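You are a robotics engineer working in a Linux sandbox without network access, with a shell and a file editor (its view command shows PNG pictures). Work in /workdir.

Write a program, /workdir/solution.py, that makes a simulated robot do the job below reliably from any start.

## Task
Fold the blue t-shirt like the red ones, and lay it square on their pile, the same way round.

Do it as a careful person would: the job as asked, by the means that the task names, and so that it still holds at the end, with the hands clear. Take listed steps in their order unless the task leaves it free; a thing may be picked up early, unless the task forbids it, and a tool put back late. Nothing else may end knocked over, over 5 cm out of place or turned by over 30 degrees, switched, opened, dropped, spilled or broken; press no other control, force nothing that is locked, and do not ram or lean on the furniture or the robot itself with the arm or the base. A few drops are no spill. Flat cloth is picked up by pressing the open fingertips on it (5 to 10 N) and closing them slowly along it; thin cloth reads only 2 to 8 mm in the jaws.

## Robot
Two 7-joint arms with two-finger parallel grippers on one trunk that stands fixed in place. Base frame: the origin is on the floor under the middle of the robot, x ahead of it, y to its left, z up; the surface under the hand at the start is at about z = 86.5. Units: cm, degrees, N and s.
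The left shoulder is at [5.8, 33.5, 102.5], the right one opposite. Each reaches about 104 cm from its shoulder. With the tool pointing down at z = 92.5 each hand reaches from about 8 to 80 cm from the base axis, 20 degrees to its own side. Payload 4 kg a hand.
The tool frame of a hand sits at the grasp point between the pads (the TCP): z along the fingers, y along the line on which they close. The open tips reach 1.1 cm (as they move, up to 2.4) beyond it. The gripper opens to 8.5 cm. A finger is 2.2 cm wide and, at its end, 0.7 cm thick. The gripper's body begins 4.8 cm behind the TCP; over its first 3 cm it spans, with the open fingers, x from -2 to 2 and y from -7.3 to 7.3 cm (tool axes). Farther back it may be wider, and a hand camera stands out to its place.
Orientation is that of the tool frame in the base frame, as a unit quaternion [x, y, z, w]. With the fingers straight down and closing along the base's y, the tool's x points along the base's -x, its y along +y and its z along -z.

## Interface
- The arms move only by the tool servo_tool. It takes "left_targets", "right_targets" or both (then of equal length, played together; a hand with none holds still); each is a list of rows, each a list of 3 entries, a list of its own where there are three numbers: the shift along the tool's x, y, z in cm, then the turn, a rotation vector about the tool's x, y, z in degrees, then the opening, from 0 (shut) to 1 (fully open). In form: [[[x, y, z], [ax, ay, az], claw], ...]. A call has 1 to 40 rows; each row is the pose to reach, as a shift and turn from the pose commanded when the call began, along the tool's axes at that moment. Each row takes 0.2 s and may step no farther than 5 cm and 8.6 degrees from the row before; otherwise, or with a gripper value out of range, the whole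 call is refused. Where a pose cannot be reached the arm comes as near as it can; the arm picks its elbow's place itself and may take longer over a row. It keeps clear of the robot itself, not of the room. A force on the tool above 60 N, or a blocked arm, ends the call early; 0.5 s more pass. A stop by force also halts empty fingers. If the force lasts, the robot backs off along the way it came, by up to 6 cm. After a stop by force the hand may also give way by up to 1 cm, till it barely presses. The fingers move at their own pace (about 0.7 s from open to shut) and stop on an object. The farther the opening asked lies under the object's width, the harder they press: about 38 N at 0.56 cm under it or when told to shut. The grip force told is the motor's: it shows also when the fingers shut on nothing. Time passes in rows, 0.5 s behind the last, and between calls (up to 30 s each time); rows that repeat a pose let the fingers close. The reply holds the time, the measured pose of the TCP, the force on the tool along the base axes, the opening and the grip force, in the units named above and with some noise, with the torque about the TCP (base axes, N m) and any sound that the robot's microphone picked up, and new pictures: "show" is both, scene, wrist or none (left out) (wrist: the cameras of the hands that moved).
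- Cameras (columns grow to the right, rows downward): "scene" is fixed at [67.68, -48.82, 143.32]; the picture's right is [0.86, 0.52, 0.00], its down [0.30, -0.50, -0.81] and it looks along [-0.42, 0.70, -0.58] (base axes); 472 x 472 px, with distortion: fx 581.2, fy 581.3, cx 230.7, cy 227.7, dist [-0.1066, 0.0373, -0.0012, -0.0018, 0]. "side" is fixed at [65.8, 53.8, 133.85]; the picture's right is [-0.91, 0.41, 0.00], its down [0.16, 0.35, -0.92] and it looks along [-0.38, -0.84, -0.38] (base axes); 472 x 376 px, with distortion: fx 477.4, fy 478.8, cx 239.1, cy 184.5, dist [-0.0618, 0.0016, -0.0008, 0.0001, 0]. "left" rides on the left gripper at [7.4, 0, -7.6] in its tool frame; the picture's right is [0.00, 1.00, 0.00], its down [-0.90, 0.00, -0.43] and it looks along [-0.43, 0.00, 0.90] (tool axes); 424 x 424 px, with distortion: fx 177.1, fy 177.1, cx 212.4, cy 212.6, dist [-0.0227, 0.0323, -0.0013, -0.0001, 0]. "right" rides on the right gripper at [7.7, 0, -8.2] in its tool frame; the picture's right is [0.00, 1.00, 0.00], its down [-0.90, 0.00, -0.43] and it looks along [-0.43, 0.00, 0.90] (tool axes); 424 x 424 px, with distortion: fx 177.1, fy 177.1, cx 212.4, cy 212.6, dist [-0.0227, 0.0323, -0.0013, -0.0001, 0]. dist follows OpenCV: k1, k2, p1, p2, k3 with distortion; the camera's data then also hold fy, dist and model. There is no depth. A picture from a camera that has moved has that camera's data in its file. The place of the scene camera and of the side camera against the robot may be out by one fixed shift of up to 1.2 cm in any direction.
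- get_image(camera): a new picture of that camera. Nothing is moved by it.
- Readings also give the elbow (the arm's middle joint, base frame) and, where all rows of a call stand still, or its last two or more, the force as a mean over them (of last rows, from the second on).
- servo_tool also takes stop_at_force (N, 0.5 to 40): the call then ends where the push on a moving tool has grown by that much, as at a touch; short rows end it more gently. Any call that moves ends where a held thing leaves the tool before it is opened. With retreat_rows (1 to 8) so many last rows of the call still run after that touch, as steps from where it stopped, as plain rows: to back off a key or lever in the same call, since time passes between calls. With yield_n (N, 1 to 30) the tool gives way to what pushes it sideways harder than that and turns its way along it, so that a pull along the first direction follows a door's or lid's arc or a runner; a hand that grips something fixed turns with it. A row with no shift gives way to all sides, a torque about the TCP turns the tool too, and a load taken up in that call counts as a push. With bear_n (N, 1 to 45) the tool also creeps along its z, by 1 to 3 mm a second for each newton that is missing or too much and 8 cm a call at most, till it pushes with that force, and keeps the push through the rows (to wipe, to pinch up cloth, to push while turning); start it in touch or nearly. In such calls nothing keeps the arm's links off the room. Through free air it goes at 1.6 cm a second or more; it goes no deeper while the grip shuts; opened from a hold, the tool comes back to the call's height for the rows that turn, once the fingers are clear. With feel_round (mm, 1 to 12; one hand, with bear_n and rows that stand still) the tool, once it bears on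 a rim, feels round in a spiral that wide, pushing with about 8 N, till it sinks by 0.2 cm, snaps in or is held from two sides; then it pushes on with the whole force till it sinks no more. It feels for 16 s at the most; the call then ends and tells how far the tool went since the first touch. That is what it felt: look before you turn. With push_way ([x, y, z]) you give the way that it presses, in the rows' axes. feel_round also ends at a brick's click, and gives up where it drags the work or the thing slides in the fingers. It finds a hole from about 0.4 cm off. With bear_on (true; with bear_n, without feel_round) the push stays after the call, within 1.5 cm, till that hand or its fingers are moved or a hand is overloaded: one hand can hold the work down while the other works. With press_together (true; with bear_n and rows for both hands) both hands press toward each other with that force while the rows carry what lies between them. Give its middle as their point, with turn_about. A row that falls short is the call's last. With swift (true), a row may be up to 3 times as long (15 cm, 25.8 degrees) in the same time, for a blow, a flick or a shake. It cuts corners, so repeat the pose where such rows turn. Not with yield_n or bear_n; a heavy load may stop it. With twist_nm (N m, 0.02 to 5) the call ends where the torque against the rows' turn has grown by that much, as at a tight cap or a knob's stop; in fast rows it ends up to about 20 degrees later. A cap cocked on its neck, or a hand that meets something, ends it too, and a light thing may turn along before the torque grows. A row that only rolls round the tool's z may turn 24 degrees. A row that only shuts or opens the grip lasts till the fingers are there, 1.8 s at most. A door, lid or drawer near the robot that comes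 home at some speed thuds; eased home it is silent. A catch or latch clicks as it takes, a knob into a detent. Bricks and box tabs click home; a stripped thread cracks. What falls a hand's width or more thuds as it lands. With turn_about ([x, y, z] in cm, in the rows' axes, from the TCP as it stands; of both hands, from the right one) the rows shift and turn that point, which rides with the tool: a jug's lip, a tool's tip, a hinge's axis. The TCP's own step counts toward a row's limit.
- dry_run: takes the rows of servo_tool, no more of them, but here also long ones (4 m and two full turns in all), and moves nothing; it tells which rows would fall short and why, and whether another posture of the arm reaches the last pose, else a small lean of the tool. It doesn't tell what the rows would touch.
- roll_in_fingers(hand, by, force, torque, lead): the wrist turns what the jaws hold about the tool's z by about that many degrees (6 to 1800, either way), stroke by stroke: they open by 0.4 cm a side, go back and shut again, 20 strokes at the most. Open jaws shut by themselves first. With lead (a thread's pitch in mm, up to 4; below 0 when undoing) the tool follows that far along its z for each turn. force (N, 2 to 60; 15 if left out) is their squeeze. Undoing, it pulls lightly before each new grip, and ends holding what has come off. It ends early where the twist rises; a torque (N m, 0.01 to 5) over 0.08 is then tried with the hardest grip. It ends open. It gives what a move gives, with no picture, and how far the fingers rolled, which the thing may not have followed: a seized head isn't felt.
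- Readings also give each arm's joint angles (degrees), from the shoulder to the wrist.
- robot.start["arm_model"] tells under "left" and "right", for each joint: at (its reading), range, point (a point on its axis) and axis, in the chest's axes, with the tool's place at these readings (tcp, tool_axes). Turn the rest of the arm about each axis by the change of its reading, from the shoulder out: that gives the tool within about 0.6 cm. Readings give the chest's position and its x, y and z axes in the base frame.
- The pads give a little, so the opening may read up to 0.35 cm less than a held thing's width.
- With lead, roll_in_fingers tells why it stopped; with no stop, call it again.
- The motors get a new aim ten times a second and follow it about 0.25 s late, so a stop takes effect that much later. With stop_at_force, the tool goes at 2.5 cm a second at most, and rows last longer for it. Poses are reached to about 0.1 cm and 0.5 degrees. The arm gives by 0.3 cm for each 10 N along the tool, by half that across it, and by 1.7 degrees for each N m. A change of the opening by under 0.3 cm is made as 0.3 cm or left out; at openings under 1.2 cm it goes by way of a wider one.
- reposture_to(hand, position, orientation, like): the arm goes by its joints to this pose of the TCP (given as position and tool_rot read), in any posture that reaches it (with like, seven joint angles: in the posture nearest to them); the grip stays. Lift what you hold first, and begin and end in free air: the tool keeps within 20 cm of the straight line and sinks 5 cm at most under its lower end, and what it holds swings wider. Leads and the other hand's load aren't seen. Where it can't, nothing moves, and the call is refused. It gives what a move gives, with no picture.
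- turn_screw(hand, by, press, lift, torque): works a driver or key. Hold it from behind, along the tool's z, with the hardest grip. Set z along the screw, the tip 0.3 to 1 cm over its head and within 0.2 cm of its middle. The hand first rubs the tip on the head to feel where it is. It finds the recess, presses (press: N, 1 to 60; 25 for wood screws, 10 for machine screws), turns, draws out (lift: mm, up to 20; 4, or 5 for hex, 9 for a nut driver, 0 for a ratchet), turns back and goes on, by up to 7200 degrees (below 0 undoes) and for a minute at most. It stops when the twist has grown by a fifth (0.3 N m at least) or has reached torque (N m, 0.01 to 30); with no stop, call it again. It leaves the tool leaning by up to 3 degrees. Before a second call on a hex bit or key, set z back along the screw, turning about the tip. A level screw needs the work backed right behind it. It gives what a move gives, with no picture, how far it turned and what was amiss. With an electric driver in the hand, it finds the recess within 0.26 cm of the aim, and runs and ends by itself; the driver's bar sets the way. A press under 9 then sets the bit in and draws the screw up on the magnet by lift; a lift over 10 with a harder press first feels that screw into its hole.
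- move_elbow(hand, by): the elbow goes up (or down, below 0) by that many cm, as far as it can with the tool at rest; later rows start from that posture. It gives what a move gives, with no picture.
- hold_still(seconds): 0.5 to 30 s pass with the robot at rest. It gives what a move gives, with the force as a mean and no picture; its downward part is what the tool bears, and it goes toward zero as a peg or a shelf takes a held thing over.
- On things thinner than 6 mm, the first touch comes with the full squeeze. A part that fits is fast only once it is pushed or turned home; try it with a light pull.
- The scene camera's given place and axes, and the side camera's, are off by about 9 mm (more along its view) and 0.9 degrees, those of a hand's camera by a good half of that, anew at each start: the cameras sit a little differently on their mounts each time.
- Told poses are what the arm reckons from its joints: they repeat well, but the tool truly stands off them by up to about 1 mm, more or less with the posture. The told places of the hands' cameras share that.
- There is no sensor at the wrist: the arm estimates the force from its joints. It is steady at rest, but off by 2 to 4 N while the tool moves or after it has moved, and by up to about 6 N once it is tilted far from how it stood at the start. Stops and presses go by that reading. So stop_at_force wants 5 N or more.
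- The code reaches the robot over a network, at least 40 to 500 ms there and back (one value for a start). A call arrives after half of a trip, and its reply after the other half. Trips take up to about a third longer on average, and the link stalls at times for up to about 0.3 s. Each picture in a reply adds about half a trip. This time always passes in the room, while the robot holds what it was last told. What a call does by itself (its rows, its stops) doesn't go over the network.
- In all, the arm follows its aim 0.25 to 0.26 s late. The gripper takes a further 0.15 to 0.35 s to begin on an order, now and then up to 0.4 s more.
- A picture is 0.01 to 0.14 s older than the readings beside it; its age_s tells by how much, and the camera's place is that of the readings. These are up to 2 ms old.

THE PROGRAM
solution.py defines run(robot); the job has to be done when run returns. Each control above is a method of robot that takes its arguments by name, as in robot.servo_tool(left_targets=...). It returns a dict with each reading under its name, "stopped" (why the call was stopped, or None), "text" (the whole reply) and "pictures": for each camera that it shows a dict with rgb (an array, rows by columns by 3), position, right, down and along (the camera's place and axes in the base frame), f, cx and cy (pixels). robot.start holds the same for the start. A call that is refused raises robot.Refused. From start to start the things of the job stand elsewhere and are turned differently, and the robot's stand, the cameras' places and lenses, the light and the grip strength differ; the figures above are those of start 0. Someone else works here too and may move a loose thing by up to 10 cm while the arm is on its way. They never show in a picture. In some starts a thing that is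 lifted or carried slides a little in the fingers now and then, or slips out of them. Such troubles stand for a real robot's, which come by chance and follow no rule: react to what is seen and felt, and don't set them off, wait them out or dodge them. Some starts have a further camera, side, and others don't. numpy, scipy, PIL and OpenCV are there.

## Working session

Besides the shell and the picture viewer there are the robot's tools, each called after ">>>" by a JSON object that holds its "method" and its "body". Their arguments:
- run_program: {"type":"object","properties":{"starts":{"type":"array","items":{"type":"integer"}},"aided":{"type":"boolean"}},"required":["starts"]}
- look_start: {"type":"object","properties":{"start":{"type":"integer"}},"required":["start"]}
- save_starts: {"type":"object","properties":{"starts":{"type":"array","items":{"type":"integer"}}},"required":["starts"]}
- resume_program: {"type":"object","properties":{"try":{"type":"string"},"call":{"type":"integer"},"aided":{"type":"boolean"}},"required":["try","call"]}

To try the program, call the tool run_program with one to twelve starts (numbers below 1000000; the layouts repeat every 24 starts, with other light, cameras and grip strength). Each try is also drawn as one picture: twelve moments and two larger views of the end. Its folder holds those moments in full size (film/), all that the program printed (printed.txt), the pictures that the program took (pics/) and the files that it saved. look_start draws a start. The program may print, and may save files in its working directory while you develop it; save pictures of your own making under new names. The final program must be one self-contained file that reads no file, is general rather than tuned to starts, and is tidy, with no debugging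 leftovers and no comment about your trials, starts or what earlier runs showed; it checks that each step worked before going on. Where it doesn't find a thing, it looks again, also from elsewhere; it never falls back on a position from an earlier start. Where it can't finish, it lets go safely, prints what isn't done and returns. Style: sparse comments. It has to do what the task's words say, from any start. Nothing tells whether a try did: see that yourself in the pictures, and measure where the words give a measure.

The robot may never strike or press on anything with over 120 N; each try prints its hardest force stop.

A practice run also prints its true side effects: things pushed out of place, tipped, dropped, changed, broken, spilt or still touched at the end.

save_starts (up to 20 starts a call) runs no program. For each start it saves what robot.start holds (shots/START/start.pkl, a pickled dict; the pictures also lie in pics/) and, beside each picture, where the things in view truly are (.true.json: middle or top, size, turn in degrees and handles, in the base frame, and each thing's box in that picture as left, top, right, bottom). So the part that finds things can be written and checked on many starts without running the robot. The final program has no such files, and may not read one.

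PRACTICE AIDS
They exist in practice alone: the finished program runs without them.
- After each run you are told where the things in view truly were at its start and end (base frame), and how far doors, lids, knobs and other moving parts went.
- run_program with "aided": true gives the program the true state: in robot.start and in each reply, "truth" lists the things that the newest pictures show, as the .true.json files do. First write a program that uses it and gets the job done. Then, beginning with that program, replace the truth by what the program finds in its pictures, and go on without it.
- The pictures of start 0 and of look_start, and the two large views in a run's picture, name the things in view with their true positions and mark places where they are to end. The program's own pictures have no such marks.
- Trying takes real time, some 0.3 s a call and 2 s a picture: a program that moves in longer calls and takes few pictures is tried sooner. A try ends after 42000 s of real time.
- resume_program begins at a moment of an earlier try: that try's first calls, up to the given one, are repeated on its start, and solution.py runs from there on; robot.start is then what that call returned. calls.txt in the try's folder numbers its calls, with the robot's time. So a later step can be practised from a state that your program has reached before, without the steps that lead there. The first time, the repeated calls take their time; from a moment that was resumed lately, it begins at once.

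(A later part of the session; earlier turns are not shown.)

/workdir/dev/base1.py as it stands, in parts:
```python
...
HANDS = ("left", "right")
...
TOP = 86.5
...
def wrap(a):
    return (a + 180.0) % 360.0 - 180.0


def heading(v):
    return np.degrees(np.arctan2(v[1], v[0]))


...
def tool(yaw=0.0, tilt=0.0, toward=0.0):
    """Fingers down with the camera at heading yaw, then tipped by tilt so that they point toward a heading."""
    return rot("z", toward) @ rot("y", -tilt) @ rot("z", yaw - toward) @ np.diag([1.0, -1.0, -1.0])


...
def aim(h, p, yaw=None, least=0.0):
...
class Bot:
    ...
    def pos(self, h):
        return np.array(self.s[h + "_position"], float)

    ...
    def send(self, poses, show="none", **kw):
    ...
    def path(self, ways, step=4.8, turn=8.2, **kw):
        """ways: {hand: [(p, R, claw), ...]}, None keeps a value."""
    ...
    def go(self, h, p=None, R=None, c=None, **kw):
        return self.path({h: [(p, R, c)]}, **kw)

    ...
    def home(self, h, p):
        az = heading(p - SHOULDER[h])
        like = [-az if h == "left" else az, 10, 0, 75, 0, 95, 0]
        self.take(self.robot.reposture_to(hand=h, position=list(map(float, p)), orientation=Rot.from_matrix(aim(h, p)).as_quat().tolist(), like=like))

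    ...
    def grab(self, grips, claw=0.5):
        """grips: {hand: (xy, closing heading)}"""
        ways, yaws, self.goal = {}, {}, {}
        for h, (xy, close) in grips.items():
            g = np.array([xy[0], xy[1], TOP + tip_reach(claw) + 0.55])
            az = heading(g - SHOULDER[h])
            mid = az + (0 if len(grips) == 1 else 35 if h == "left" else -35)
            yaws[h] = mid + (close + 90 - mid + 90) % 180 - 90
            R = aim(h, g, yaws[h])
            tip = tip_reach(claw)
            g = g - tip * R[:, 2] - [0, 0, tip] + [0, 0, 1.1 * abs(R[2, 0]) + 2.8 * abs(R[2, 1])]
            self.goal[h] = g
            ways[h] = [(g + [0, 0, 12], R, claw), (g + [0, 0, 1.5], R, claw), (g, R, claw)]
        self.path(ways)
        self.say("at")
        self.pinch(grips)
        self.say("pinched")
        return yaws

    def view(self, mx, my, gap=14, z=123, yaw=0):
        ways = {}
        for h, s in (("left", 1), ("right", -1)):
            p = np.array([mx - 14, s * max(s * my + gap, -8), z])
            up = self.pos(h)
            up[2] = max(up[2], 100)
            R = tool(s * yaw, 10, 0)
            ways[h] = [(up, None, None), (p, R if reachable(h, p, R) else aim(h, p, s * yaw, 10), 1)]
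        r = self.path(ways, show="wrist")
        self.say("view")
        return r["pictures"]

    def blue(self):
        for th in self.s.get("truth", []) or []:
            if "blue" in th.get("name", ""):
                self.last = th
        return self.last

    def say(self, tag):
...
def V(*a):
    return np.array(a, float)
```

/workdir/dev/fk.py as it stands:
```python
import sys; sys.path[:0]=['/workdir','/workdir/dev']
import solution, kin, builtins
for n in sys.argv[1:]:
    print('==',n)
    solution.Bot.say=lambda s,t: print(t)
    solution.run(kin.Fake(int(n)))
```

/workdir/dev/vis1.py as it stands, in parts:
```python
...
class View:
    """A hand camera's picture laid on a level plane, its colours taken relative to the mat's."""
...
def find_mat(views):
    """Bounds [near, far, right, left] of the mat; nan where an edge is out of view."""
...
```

View /workdir/tmp/a.png

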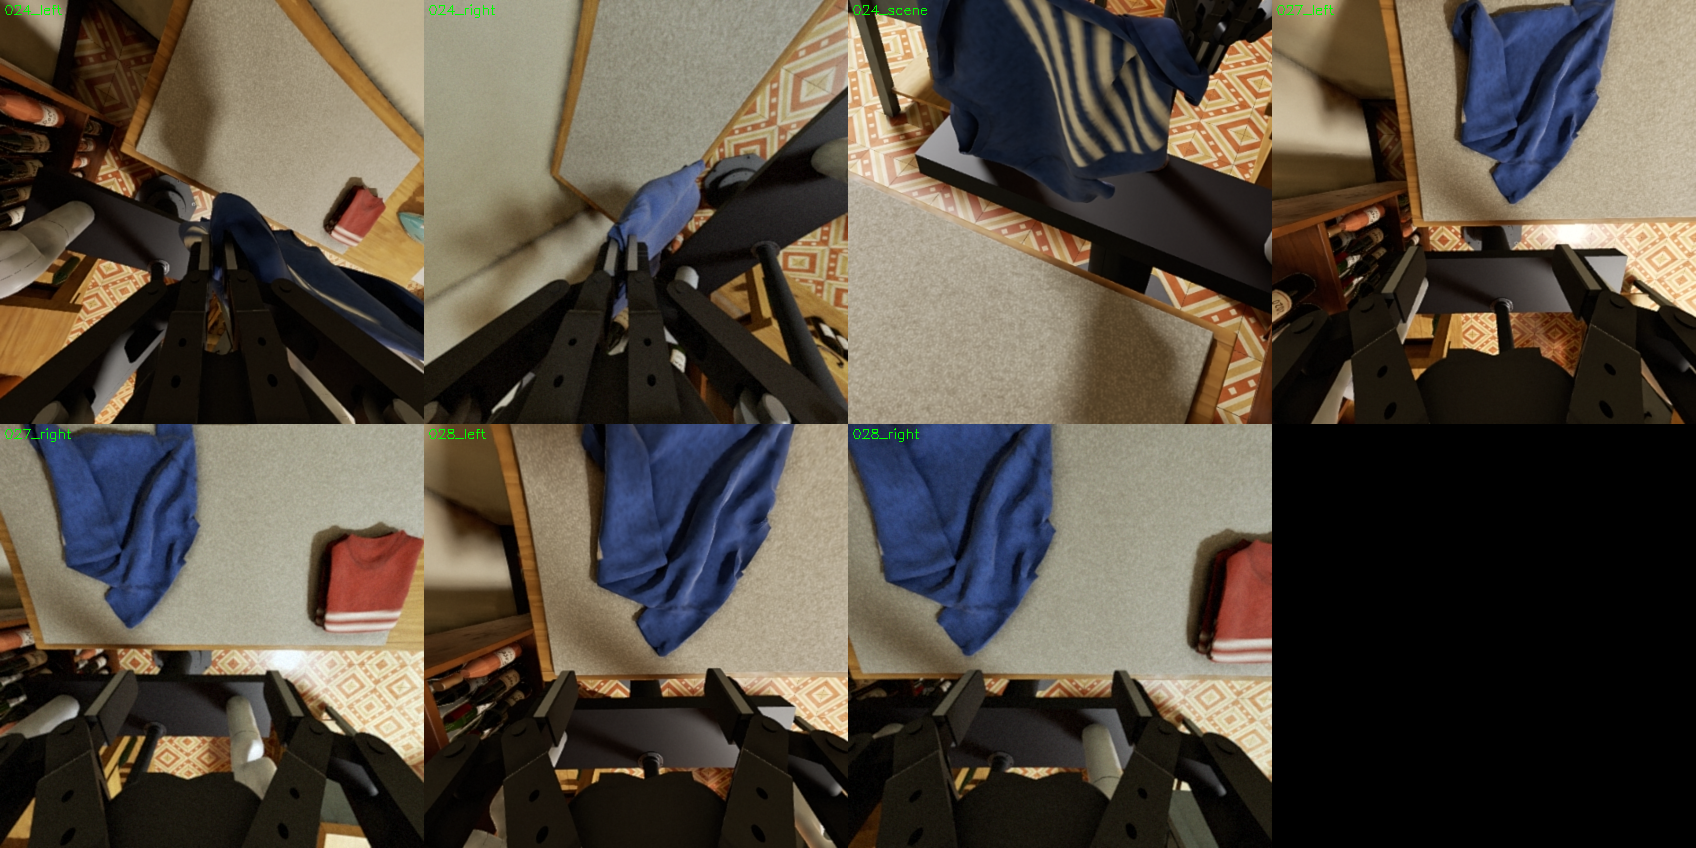

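```bash
cd /workdir/dev && python3 - <<'E'
s=open('base1.py').read()
s=s.replace('def view(self, mx, my, gap=14, z=123, yaw=0)','def view(self, mx, my, gap=14, z=126, yaw=0)').replace('np.array([mx - 14, s * max','np.array([mx - 17, s * max').replace('R = tool(s * yaw, 10, 0)','R = tool(s * yaw, 15, 0)').replace('aim(h, p, s * yaw, 10)','aim(h, p, s * yaw, 15)')
s=s.replace('''            ways[h] = [(g + [0, 0, 12], R, claw), (g + [0, 0, 1.5], R, claw), (g, R, claw)]''','''            ways[h] = [(g + [0, 0, 12], R, claw), (g + [0, 0, 1.5], R, claw), (g, R, claw)]
            yaws[h] = yaws[h]''')
open('base1.py','w').write(s)
E
cat > e6.py <<'E'

def P3(xy, z):
    return V(xy[0], xy[1], z)


def nrm(v):
    return v / np.linalg.norm(v)


def carry(b, seq, yaws):
    ways = {}
    for h in seq:
        ways[h] = [(p, aim(h, p, y), 0) for p, y in zip(seq[h], yaws[h])]
        ways[h] += [(None, None, 0.45), (seq[h][-1] + [0, 0, 5], None, 0.45)]
    return ways


def two(b, A, B, ca, cb, L, hang, mx, my, d, end, shake=False, test=False):
    """A goes to the left hand"""
    ys = b.grab({"left": (A, ca), "right": (B, cb)})
    turn = wrap(90 - heading(A - B))
    seq, yaws = {}, {}
    x0 = end - hang - 5
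    for k, t in (("left", 1), ("right", -1)):
        seq[k] = [b.pos(k) + [0, 0, 10]] + [V(mx + d * x, my + t * L / 2, z) for x, z in ((np.clip(x0, -8, 8), 93 + hang), (x0, 93 + hang), (x0 + 9, 86 + hang), (end - 4, 93), (end, 89.8))]
        yaws[k] = [ys[k]] + [ys[k] + turn] * 5
    ways = carry(b, seq, yaws)
    b.path({h: w[:2] for h, w in ways.items()})
    b.say("hang")
    if test:
        for e in (0.5, 1.0, 1.5, 0):
            b.path({h: [(w[1][0] + [0, t * e, 0], w[1][1], 0)] * 3 for (h, w), t in zip(ways.items(), (1, -1))})
            b.say("stretch %.1f" % e)
    if shake:
        b.send({h: [(w[1][0] + [x, 0, 0], w[1][1], 0) for x in (4, 8, 0, -8, 0, 8, 0, -8, -4, 0, 0, 0, 0)] for h, w in ways.items()}, swift=True)
        b.say("shaken")
    b.path({h: w[2:] for h, w in ways.items()})
    b.say("laid")
    b.view(mx, my)


def run(robot):
    b = Bot(robot)
    b.mode = "pos"
    fake = robot.__class__.__name__ == "Fake"
    c = V(*b.blue()["centre"])
    var, alt = {54.0: (1, 0), 59.3: (1, 1), 48.2: (2, 0), 42.4: (2, 1), 58.6: (3, 0), 56.5: (3, 1), 51.3: (4, 0), 46.3: (4, 1), 57.6: (5, 0), 52.6: (5, 1)}[c[0]]
    S = V(*b.blue()["own_corners"][3])
    m = find_mat([View(robot.start["pictures"][h], TOP) for h in HANDS])
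    for h in HANDS:
        b.home(h, V(40, b.pos(h)[1], 120))
    mx, my = m[0] + 22.7, np.clip(0, m[3] - 40, m[3] - 29)
    b.view(mx + 15, my, 22, 116, 70)
    b.view(mx + 15, my, 22, 110, -60)
    b.view(mx, my)
    d = nrm((c - S) * [1, 1, 0])
    h, o, s = ("left", "right", 1) if S[1] > 0 else ("right", "left", -1)
    p = V(35, -s * 35, 122)
    b.go(o, p, aim(o, p, 0))
    y = b.grab({h: (S + 1.0 * d, heading(d))})[h]
    g = b.pos(h)
    y1 = y + (0 - y + 90) % 180 - 90
    seq = [g + [0, 0, 22], V(mx - 3, (g[1] + my - s * 28) / 2, 138), V(mx - 3, my - s * 28, 138), V(mx, my - s * 17, 131), V(mx, my + s * 18, 95), V(mx, my + s * 23, 90)]
    b.path(carry(b, {h: seq}, {h: [y] + [y1] * 5}))
    b.say("laid")
    b.view(mx, my)

    def keys(alt):
        if fake:
            return [V(mx + x, my + y) for x, y in alt]
        return [V(*k[:2]) for k in b.blue()["own_corners"] + [b.blue()["neck"]]]

    def pair(A, B, ia, ib, L, *a, **k):
        (A, ia), (B, ib) = sorted([(A + ia, ia), (B + ib, ib)], key=lambda t: -t[0][1])
        two(b, A, B, heading(ia), heading(ib), L or np.linalg.norm(A - B) + 0.7, *a, **k)

    H0, H1, S2, S3, N = keys([(0, 0), (4, -s * 22), (0, 0), (0, s * 23), (0, 0)])
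    u = nrm(H1 - S3)
    d2 = s if var == 3 else -s
    e2 = 2 if var in (2, 4) else 12
    pair(S3, H1, u, -1.8 * u, None, 24, mx, my, d2, e2, test=var == 1)
    H0, H1, S2, S3, N = keys([(d2 * (e2 - 22), 0), (d2 * e2, -s * 22), (d2 * (e2 - 17), -s * 14), (d2 * e2, s * 23), (d2 * (e2 - 17), s * 8)])
    if var in (1, 5):
        d3 = s * (-1 if alt else 1)
        pair(S2, S3, nrm(N - S2), nrm(N - S3), 41.5, 32, mx, my, d3, 15, shake=var == 5)
        H0, H1, S2, S3, N = keys([(-d3 * 15, -15), (-d3 * 15, 15), (0, 0), (0, 0), (d3 * 15, 0)])
        up = nrm(N - (H0 + H1) / 2)
        u = nrm(H1 - H0)
        pair(H0, H1, 1.3 * (u + up), 1.3 * (up - u), 27, 40, mx, my, -d3, 20, shake=var == 5)
        return
    if var in (2, 4):
        u = nrm(H1 - S3)
        w = nrm(N - S2)
        A = S2 + w
        foot = S3 + u * ((A - S3) @ u)
        r = np.linalg.norm(A - foot)
        p = V(35, s * 35, 122)
        b.go(h, p, aim(h, p, 0))
        y = b.grab({o: (A, heading(w))})[o]
        n = nrm(foot - A)
        seq = [P3(foot - n * r * np.cos(a) + n * 3 * a / np.pi, 89.8 + 0.8 * r * np.sin(a)) for a in np.linspace(0.3, np.pi, 8)]
        b.path(carry(b, {o: seq}, {o: [y] * 8}))
        b.say("flipped")
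        b.view(mx, my)
        H0, H1, S2, S3, N = keys([(-d2 * 20, 0), (0, -s * 22), (d2 * 19, -s * 14), (0, s * 23), (d2 * 19, s * 8)])
    u = nrm(H1 - H0)
    if var in (3, 4):
        up = nrm(S3 - H0)
        pair(H0, H1, 1.3 * (u + up), 1.3 * (up - u), 27, 40, mx, my, -1 if alt else 1, 20, shake=True)
        d4 = -1 if alt else 1
        H0, H1, S2, S3, N = keys([(d4 * 20, -15), (d4 * 20, 15), (-d4 * 10, 22), (-d4 * 10, -22), (-d4 * 20, 0)])
    if var in (2, 3):
        dn = nrm((H0 + H1) / 2 - N)
        A, B = N + 0.55 * (S2 - N), N + 0.55 * (S3 - N)
        d5 = np.sign(-dn[0]) if var == 3 else (-1 if alt else 1)
        pair(A, B, 1.0 * dn, 1.0 * dn, 25, 38, mx, my, d5, 19, shake=bool(alt))
E
cat base1.py vis1.py e6.py > ../solution.py; python3 fk.py 0 2 3 6 7 8 9 13 18 23 > ../tmp/fk.txt; grep -n '==\|gap 1[0-7]\|gap [0-9] \|err [1-9]\|Error' ../tmp/fk.txt | cut -c1-170
```

```text
1:== 0
57:== 2
113:== 3
160:== 6
203:   [22] t81.4 n13 gap 27 l err 1.0 q[57, 37, 106, 38, -73, 112, -89] elb[21, 12, 136] r err 1.5 q[-8, 35, -93, 34, 63, 114, 46] elb[29, -37, 138]
209:== 7
259:== 8
293:   [17] t65.9 n13 gap 20 l err 1.1 q[46, 41, 102, 41, -80, 90, 49] elb[26, 14, 134] r err 1.4 q[42, 40, 103, 39, -81, 93, -128] elb[27, -15, 134]
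295:   [18] t71.2 n22 gap 2 l err 0.0 q[78, 61, 104, 101, -58, 97, 73] elb[15, -3, 122] r err 0.0 q[75, 61, 107, 104, -58, 98, -99] elb[17, 3, 122]
297:   [19] t75.9 n19 gap 1 l err 0.0 q[76, 36, 113, 56, -48, 115, 8] elb[14, 9, 136] r err 0.0 q[80, 21, 89, 60, -23, 103, -2] elb[10, -18, 142]
305:   [23] t89.5 n13 gap 25 l err 1.1 q[54, 33, 99, 38, -63, 114, -92] elb[21, 14, 137] r err 1.4 q[51, 31, 92, 37, -56, 114, -90] elb[21, -17, 138]
311:== 9
360:== 13
403:   [22] t82.2 n13 gap 29 l err 0.6 q[58, 34, 101, 39, -68, 107, -47] elb[20, 13, 137] r err 1.0 q[-11, 35, -102, 35, 71, 114, 95] elb[29, -39, 137]
409:== 18
443:   [17] t65.9 n13 gap 24 l err 2.1 q[43, 43, 99, 38, -74, 107, 28] elb[28, 14, 133] r err 2.2 q[30, 42, 100, 38, -72, 111, 42] elb[31, -20, 134]
445:   [18] t70.6 n19 gap 3 l err 0.0 q[77, 61, 107, 104, -58, 98, 57] elb[15, -3, 122] r err 0.0 q[61, 59, 110, 112, -54, 94, 81] elb[25, -2, 124]
447:   [19] t73.1 n8 gap 5 l err 0.0 q[90, 36, 115, 58, -43, 115, -1] elb[7, 8, 136] r err 0.0 q[84, 35, 131, 71, -41, 115, 26] elb[10, -9, 137]
449:   [20] t76.6 n13 gap 17 l err 0.3 q[40, 71, 83, 38, -74, 96, 44] elb[38, 8, 115] r err 0.0 q[31, 67, 74, 46, -63, 95, 59] elb[40, -14, 118]
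461:== 23
495:   [17] t64.7 n13 gap 21 l err 1.5 q[37, 45, 103, 41, -79, 101, -11] elb[31, 16, 132] r err 1.5 q[37, 45, 103, 41, -79, 101, -12] elb[31, -16, 132]
497:   [18] t69.4 n19 gap 0 l err 0.0 q[63, 64, 107, 99, -61, 101, 19] elb[25, 0, 120] r err 0.0 q[63, 64, 107, 99, -61, 100, 18] elb[25, 0, 121]
499:   [19] t71.9 n8 gap 1 l err 0.0 q[76, 35, 114, 58, -46, 114, 10] elb[13, 9, 136] r err 0.0 q[77, 35, 114, 59, -46, 114, 10] elb[13, -9, 137]
```

```bash
cd /workdir; ls; ls dev runs; cat dev/base1.py
```

```text
dev
pics
runs
shots
solution.py
start0
tmp
dev:
base0.py
base1.py
e1.py
e2.py
e3.py
e4.py
e5.py
e6.py
fk.py
kin.py
lib.py
mont.py
vis0.py
vis1.py

runs:
003_start1
004_start1
005_start23
005_start3
005_start8
005_start9
006_start9
007_start9
import time
import numpy as np
import cv2
from scipy import ndimage as ndi
from scipy.spatial.transform import Rotation as Rot

HANDS = ("left", "right")
SHOULDER = {"left": np.array([5.8, 33.5, 102.5]), "right": np.array([5.8, -33.5, 102.5])}
TOP = 86.5


def rot(axis, a):
    return Rot.from_euler(axis, a, degrees=True).as_matrix()


def wrap(a):
    return (a + 180.0) % 360.0 - 180.0


def heading(v):
    return np.degrees(np.arctan2(v[1], v[0]))


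def unit(a):
    return np.array([np.cos(np.radians(a)), np.sin(np.radians(a)), 0.0])


def tool(yaw=0.0, tilt=0.0, toward=0.0):
    """Fingers down with the camera at heading yaw, then tipped by tilt so that they point toward a heading."""
    return rot("z", toward) @ rot("y", -tilt) @ rot("z", yaw - toward) @ np.diag([1.0, -1.0, -1.0])


def reachable(h, p, R):
    w = p - 31.0 * R[:, 2] - SHOULDER[h]
    d = np.linalg.norm(w)
    if not 30.0 < d < 70.5:
        return False
    a = (42.1 ** 2 - 31.4 ** 2 + d * d) / (2 * d)
    up = np.array([0, 0, 1.0]) - w * w[2] / d ** 2
    elbow = w * a / d + up / np.linalg.norm(up) * np.sqrt(42.1 ** 2 - a * a)
    return (w - elbow) @ R[:, 2] / 31.4 > np.cos(np.radians(110))


def aim(h, p, yaw=None, least=0.0):
    p = np.asarray(p, float)
    az = heading(p - SHOULDER[h])
    for tilt in np.arange(least, 100, 2.0):
        R = tool(az if yaw is None else yaw, tilt, az)
        if reachable(h, p, R):
            break
    return R


def tip_reach(claw):
    return 5.7 * np.sqrt(1 - ((claw * 4.25 - 0.5) / 5.7) ** 2) - 3.2


class Bot:
    def __init__(self, robot):
        self.robot = robot
        self.s = dict(robot.start)
        self.claw = {h: 1.0 if self.s[h + "_opening"] > 7.9 else (0.0 if self.s[h + "_opening"] < 1.2 else self.s[h + "_opening"] / 8.5) for h in HANDS}
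        self.t0 = time.time()

    def pos(self, h):
        return np.array(self.s[h + "_position"], float)

    def rot(self, h):
        return Rot.from_quat(self.s[h + "_tool_rot"]).as_matrix()

    def take(self, r):
        self.s.update(r)
        return r

    def send(self, poses, show="none", **kw):
        n = len(next(iter(poses.values())))
        r = None
        for i in range(0, n, 40):
            args = {}
            for h, seq in poses.items():
                p0, R0 = self.pos(h), self.rot(h)
                args[h + "_targets"] = [[(R0.T @ (p - p0)).tolist(), Rot.from_matrix(R0.T @ R).as_rotvec(degrees=True).tolist(), float(c)] for p, R, c in seq[i:i + 40]]
                self.claw[h] = seq[i:i + 40][-1][2]
            r = self.take(self.robot.servo_tool(**args, show=show if i + 40 >= n else "none", **kw))
            if r["stopped"]:
                print("stopped:", r["stopped"])
                break
        return r

    def path(self, ways, step=4.8, turn=8.2, **kw):
        """ways: {hand: [(p, R, claw), ...]}, None keeps a value."""
        if kw.get("swift"):
            turn = 20.0
        cur = {h: (self.pos(h), self.rot(h), self.claw[h]) for h in ways}
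        out = {h: [] for h in ways}
        for k in range(len(next(iter(ways.values())))):
            nxt, n = {}, 1
            for h in ways:
                nxt[h] = tuple(c if w is None else w for c, w in zip(cur[h], ways[h][k]))
                d = np.linalg.norm(np.asarray(nxt[h][0]) - cur[h][0])
                a = np.degrees(Rot.from_matrix(cur[h][1].T @ nxt[h][1]).magnitude())
                n = max(n, int(np.ceil(d / step)), int(np.ceil(a / turn)))
            for h in ways:
                (p0, R0, c0), (p1, R1, c1) = cur[h], nxt[h]
                p1 = np.asarray(p1, float)
                v = Rot.from_matrix(R0.T @ R1).as_rotvec()
                for i in range(1, n + 1):
                    u = i / n
                    out[h].append((p0 + u * (p1 - p0), R0 @ Rot.from_rotvec(u * v).as_matrix(), c1))
                cur[h] = (p1, R1, c1)
        return self.send(out, **kw)

    def go(self, h, p=None, R=None, c=None, **kw):
        return self.path({h: [(p, R, c)]}, **kw)

    def image(self, cam):
        return self.take(self.robot.get_image(camera=cam))["pictures"][cam]

    def home(self, h, p):
        az = heading(p - SHOULDER[h])
        like = [-az if h == "left" else az, 10, 0, 75, 0, 95, 0]
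        self.take(self.robot.reposture_to(hand=h, position=list(map(float, p)), orientation=Rot.from_matrix(aim(h, p)).as_quat().tolist(), like=like))

    def pinch(self, hands, force=6.0, show="none"):
        poses = {}
        for h in hands:
            p, R = self.pos(h), self.rot(h)
            if self.mode == "bear":
                poses[h] = [(p, R, self.claw[h] * u) for u in (1, 1, 0)]
            else:
                g = self.goal[h]
                poses[h] = [(g + R[:, 0] * 0.15 * (i % 2) + [0, 0, dz], R, self.claw[h] * u) for i, (u, dz) in enumerate(((1, -0.3), (1, -0.55), (0.8, -0.5), (0.6, -0.45), (0.4, -0.4), (0.2, -0.4), (0, -0.4), (0, -0.4), (0, -0.4), (0, -0.4)))]
        return self.send(poses, show=show, **({"bear_n": force} if self.mode == "bear" else {}))

    def grab(self, grips, claw=0.5):
        """grips: {hand: (xy, closing heading)}"""
        ways, yaws, self.goal = {}, {}, {}
        for h, (xy, close) in grips.items():
            g = np.array([xy[0], xy[1], TOP + tip_reach(claw) + 0.55])
            az = heading(g - SHOULDER[h])
            mid = az + (0 if len(grips) == 1 else 35 if h == "left" else -35)
            yaws[h] = mid + (close + 90 - mid + 90) % 180 - 90
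            R = aim(h, g, yaws[h])
            tip = tip_reach(claw)
            g = g - tip * R[:, 2] - [0, 0, tip] + [0, 0, 1.1 * abs(R[2, 0]) + 2.8 * abs(R[2, 1])]
            self.goal[h] = g
            ways[h] = [(g + [0, 0, 12], R, claw), (g + [0, 0, 1.5], R, claw), (g, R, claw)]
            yaws[h] = yaws[h]
        self.path(ways)
        self.say("at")
        self.pinch(grips)
        self.say("pinched")
        return yaws

    def view(self, mx, my, gap=14, z=126, yaw=0):
        ways = {}
        for h, s in (("left", 1), ("right", -1)):
            p = np.array([mx - 17, s * max(s * my + gap, -8), z])
            up = self.pos(h)
            up[2] = max(up[2], 100)
            R = tool(s * yaw, 15, 0)
            ways[h] = [(up, None, None), (p, R if reachable(h, p, R) else aim(h, p, s * yaw, 15), 1)]
        r = self.path(ways, show="wrist")
        self.say("view")
        return r["pictures"]

    def blue(self):
        for th in self.s.get("truth", []) or []:
            if "blue" in th.get("name", ""):
                self.last = th
        return self.last

    def say(self, tag):
        s = self.s
        log = open("log.txt", "a")
        print(tag, "t", s["t"], "real %.0f" % (time.time() - self.t0), *[f"| {h[0]} {s[h + '_position']} F{s[h + '_wrist_force']} o{s[h + '_opening']} g{s[h + '_grip_force']} q{[round(a) for a in s[h + '_joint angles']]}" for h in HANDS], file=log)
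        for th in s.get("truth", []) or []:
            if isinstance(th, dict) and "blue" in th.get("name", ""):
                print("    ", {k: v for k, v in th.items() if k in ("own_corners", "neck", "lies_open", "top_z")}, file=log)
        log.close()


def V(*a):
    return np.array(a, float)
```

```bash
cd /workdir; cat dev/vis1.py; cat dev/e6.py; cat dev/fk.py
```

```text
RES = 0.25
GX, GY = np.meshgrid(np.arange(10, 100, RES), np.arange(-105, 105, RES), indexing="ij")


def cell(p):
    p = np.asarray(p, float)
    return (p[..., 0] - GX[0, 0]) / RES, (p[..., 1] - GY[0, 0]) / RES


def points(mask):
    return np.stack([GX[mask], GY[mask]], -1)


def sample(field, p):
    return ndi.map_coordinates(field, cell(p), order=1, mode="nearest")


def disk(r):
    n = 2 * int(round(r / RES)) + 1
    return cv2.getStructuringElement(cv2.MORPH_ELLIPSE, (n, n))


def morph(mask, op, r):
    return cv2.morphologyEx(mask.astype(np.uint8), op, disk(r)) > 0


def largest(mask):
    lab, n = ndi.label(mask)
    return lab == 1 + np.argmax(np.bincount(lab.ravel(), minlength=2)[1:])


def project(pic, P):
    d = P - pic["position"]
    z = d @ pic["along"]
    x, y = d @ pic["right"] / np.maximum(z, 1e-3), d @ pic["down"] / np.maximum(z, 1e-3)
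    k1, k2, p1, p2, k3 = pic.get("dist", np.zeros(5))
    r2 = np.minimum(x * x + y * y, 9.0)
    g = 1 + r2 * (k1 + r2 * (k2 + r2 * k3))
    u = pic["cx"] + pic["f"] * (x * g + 2 * p1 * x * y + p2 * (r2 + 2 * x * x))
    v = pic["cy"] + pic.get("fy", pic["f"]) * (y * g + p1 * (r2 + 2 * y * y) + 2 * p2 * x * y)
    return np.where(z > 0, u, -1e3), np.where(z > 0, v, -1e3)


class View:
    """A hand camera's picture laid on a level plane, its colours taken relative to the mat's."""

    def __init__(self, pic, z):
        self.pic = pic
        u, v = project(pic, np.stack([GX, GY, np.full_like(GX, z)], -1))
        h, w = pic["rgb"].shape[:2]
        between = (np.abs(u - pic["cx"]) < 0.24 * pic["f"]) & (v < pic["cy"] + 0.6 * pic["f"])
        self.seen = (u > 1) & (u < w - 2) & (v > 1) & ((v < pic["cy"] + 0.08 * pic["f"]) | between)
        self.rgb = cv2.remap(pic["rgb"].astype(np.float32), u.astype(np.float32), v.astype(np.float32), cv2.INTER_LINEAR) + 3
        self.off = np.hypot(GX - pic["position"][0], GY - pic["position"][1]) / (pic["position"][2] - z)
        r, g, b = np.moveaxis(cv2.GaussianBlur(self.rgb, (0, 0), 1.5), -1, 0)
        warm = (r - b) / (r + b)
        grey = self.seen & (self.off < 1.0) & (g > 45) & (warm > -0.06) & (warm < 0.24)
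        self.mat_rgb = np.median(self.rgb[grey], 0) if grey.sum() > 200 else np.array([130.0, 122.0, 110.0])
        self.rel = self.rgb / self.mat_rgb
        r, g, b = np.moveaxis(self.rel, -1, 0)
        self.blue = (b - r) / (b + r + 0.04)
        self.red = (r - g) / (r + g + 0.04)


def merged(views, name):
    weight = np.array([v.seen / (0.3 + v.off ** 2) ** 3 for v in views])
    total = weight.sum(0)
    field = sum(w * getattr(v, name) for w, v in zip(weight, views)) / np.maximum(total, 1e-9)
    return field.astype(np.float32), total > 0


def find_mat(views):
    """Bounds [near, far, right, left] of the mat; nan where an edge is out of view."""
    blue, seen = merged(views, "blue")
    red, _ = merged(views, "red")
    smooth = cv2.GaussianBlur(blue, (0, 0), 1.0)
    mat = largest(morph(seen & (smooth > -0.13) & (red < 0.12), cv2.MORPH_OPEN, 2.0))
    pile = morph(seen & (red > 0.25), cv2.MORPH_OPEN, 2.0)
    bounds = []
    for axis, grid in ((0, GX), (1, GY)):
        for sign in (-1, 1):
            lines = np.flatnonzero(mat.any(axis))
            ends = np.argmax(np.where(mat, sign * grid, -1e9), axis)[lines]
            beyond = np.clip(ends + sign * 6, 0, grid.shape[axis] - 1)
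            at, out = ((ends, lines), (beyond, lines)) if axis == 0 else ((lines, ends), (lines, beyond))
            value = grid[at][seen[out] & ~pile[out]]
            count = (np.abs(value[:, None] - value[None]) < 1.0).sum(1)
            good = len(value) and count.max() > 8 / RES
            bounds.append(np.median(value[np.abs(value - value[np.argmax(count)]) < 1.0]) if good else np.nan)
    return np.array(bounds)


def find_shirt(views):
    blue, seen = merged(views, "blue")
    cloth = morph(seen & (blue > 0.17), cv2.MORPH_OPEN, 0.3)
    whole = largest(morph(cloth, cv2.MORPH_CLOSE, 2.0))
    return whole, cloth & whole

def P3(xy, z):
    return V(xy[0], xy[1], z)


def nrm(v):
    return v / np.linalg.norm(v)


def carry(b, seq, yaws):
    ways = {}
    for h in seq:
        ways[h] = [(p, aim(h, p, y), 0) for p, y in zip(seq[h], yaws[h])]
        ways[h] += [(None, None, 0.45), (seq[h][-1] + [0, 0, 5], None, 0.45)]
    return ways


def two(b, A, B, ca, cb, L, hang, mx, my, d, end, shake=False, test=False):
    """A goes to the left hand"""
    ys = b.grab({"left": (A, ca), "right": (B, cb)})
    turn = wrap(90 - heading(A - B))
    seq, yaws = {}, {}
    x0 = end - hang - 5
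    for k, t in (("left", 1), ("right", -1)):
        seq[k] = [b.pos(k) + [0, 0, 10]] + [V(mx + d * x, my + t * L / 2, z) for x, z in ((np.clip(x0, -8, 8), 93 + hang), (x0, 93 + hang), (x0 + 9, 86 + hang), (end - 4, 93), (end, 89.8))]
        yaws[k] = [ys[k]] + [ys[k] + turn] * 5
    ways = carry(b, seq, yaws)
    b.path({h: w[:2] for h, w in ways.items()})
    b.say("hang")
    if test:
        for e in (0.5, 1.0, 1.5, 0):
            b.path({h: [(w[1][0] + [0, t * e, 0], w[1][1], 0)] * 3 for (h, w), t in zip(ways.items(), (1, -1))})
            b.say("stretch %.1f" % e)
    if shake:
        b.send({h: [(w[1][0] + [x, 0, 0], w[1][1], 0) for x in (4, 8, 0, -8, 0, 8, 0, -8, -4, 0, 0, 0, 0)] for h, w in ways.items()}, swift=True)
        b.say("shaken")
    b.path({h: w[2:] for h, w in ways.items()})
    b.say("laid")
    b.view(mx, my)


def run(robot):
    b = Bot(robot)
    b.mode = "pos"
    fake = robot.__class__.__name__ == "Fake"
    c = V(*b.blue()["centre"])
    var, alt = {54.0: (1, 0), 59.3: (1, 1), 48.2: (2, 0), 42.4: (2, 1), 58.6: (3, 0), 56.5: (3, 1), 51.3: (4, 0), 46.3: (4, 1), 57.6: (5, 0), 52.6: (5, 1)}[c[0]]
    S = V(*b.blue()["own_corners"][3])
    m = find_mat([View(robot.start["pictures"][h], TOP) for h in HANDS])
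    for h in HANDS:
        b.home(h, V(40, b.pos(h)[1], 120))
    mx, my = m[0] + 22.7, np.clip(0, m[3] - 40, m[3] - 29)
    b.view(mx + 15, my, 22, 116, 70)
    b.view(mx + 15, my, 22, 110, -60)
    b.view(mx, my)
    d = nrm((c - S) * [1, 1, 0])
    h, o, s = ("left", "right", 1) if S[1] > 0 else ("right", "left", -1)
    p = V(35, -s * 35, 122)
    b.go(o, p, aim(o, p, 0))
    y = b.grab({h: (S + 1.0 * d, heading(d))})[h]
    g = b.pos(h)
    y1 = y + (0 - y + 90) % 180 - 90
    seq = [g + [0, 0, 22], V(mx - 3, (g[1] + my - s * 28) / 2, 138), V(mx - 3, my - s * 28, 138), V(mx, my - s * 17, 131), V(mx, my + s * 18, 95), V(mx, my + s * 23, 90)]
    b.path(carry(b, {h: seq}, {h: [y] + [y1] * 5}))
    b.say("laid")
    b.view(mx, my)

    def keys(alt):
        if fake:
            return [V(mx + x, my + y) for x, y in alt]
        return [V(*k[:2]) for k in b.blue()["own_corners"] + [b.blue()["neck"]]]

    def pair(A, B, ia, ib, L, *a, **k):
        (A, ia), (B, ib) = sorted([(A + ia, ia), (B + ib, ib)], key=lambda t: -t[0][1])
        two(b, A, B, heading(ia), heading(ib), L or np.linalg.norm(A - B) + 0.7, *a, **k)

    H0, H1, S2, S3, N = keys([(0, 0), (4, -s * 22), (0, 0), (0, s * 23), (0, 0)])
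    u = nrm(H1 - S3)
    d2 = s if var == 3 else -s
    e2 = 2 if var in (2, 4) else 12
    pair(S3, H1, u, -1.8 * u, None, 24, mx, my, d2, e2, test=var == 1)
    H0, H1, S2, S3, N = keys([(d2 * (e2 - 22), 0), (d2 * e2, -s * 22), (d2 * (e2 - 17), -s * 14), (d2 * e2, s * 23), (d2 * (e2 - 17), s * 8)])
    if var in (1, 5):
        d3 = s * (-1 if alt else 1)
        pair(S2, S3, nrm(N - S2), nrm(N - S3), 41.5, 32, mx, my, d3, 15, shake=var == 5)
        H0, H1, S2, S3, N = keys([(-d3 * 15, -15), (-d3 * 15, 15), (0, 0), (0, 0), (d3 * 15, 0)])
        up = nrm(N - (H0 + H1) / 2)
        u = nrm(H1 - H0)
        pair(H0, H1, 1.3 * (u + up), 1.3 * (up - u), 27, 40, mx, my, -d3, 20, shake=var == 5)
        return
    if var in (2, 4):
        u = nrm(H1 - S3)
        w = nrm(N - S2)
        A = S2 + w
        foot = S3 + u * ((A - S3) @ u)
        r = np.linalg.norm(A - foot)
        p = V(35, s * 35, 122)
        b.go(h, p, aim(h, p, 0))
        y = b.grab({o: (A, heading(w))})[o]
        n = nrm(foot - A)
        seq = [P3(foot - n * r * np.cos(a) + n * 3 * a / np.pi, 89.8 + 0.8 * r * np.sin(a)) for a in np.linspace(0.3, np.pi, 8)]
        b.path(carry(b, {o: seq}, {o: [y] * 8}))
        b.say("flipped")
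        b.view(mx, my)
        H0, H1, S2, S3, N = keys([(-d2 * 20, 0), (0, -s * 22), (d2 * 19, -s * 14), (0, s * 23), (d2 * 19, s * 8)])
    u = nrm(H1 - H0)
    if var in (3, 4):
        up = nrm(S3 - H0)
        pair(H0, H1, 1.3 * (u + up), 1.3 * (up - u), 27, 40, mx, my, -1 if alt else 1, 20, shake=True)
        d4 = -1 if alt else 1
        H0, H1, S2, S3, N = keys([(d4 * 20, -15), (d4 * 20, 15), (-d4 * 10, 22), (-d4 * 10, -22), (-d4 * 20, 0)])
    if var in (2, 3):
        dn = nrm((H0 + H1) / 2 - N)
        A, B = N + 0.55 * (S2 - N), N + 0.55 * (S3 - N)
        d5 = np.sign(-dn[0]) if var == 3 else (-1 if alt else 1)
        pair(A, B, 1.0 * dn, 1.0 * dn, 25, 38, mx, my, d5, 19, shake=bool(alt))
import sys; sys.path[:0]=['/workdir','/workdir/dev']
import solution, kin, builtins
for n in sys.argv[1:]:
    print('==',n)
    solution.Bot.say=lambda s,t: print(t)
    solution.run(kin.Fake(int(n)))
```

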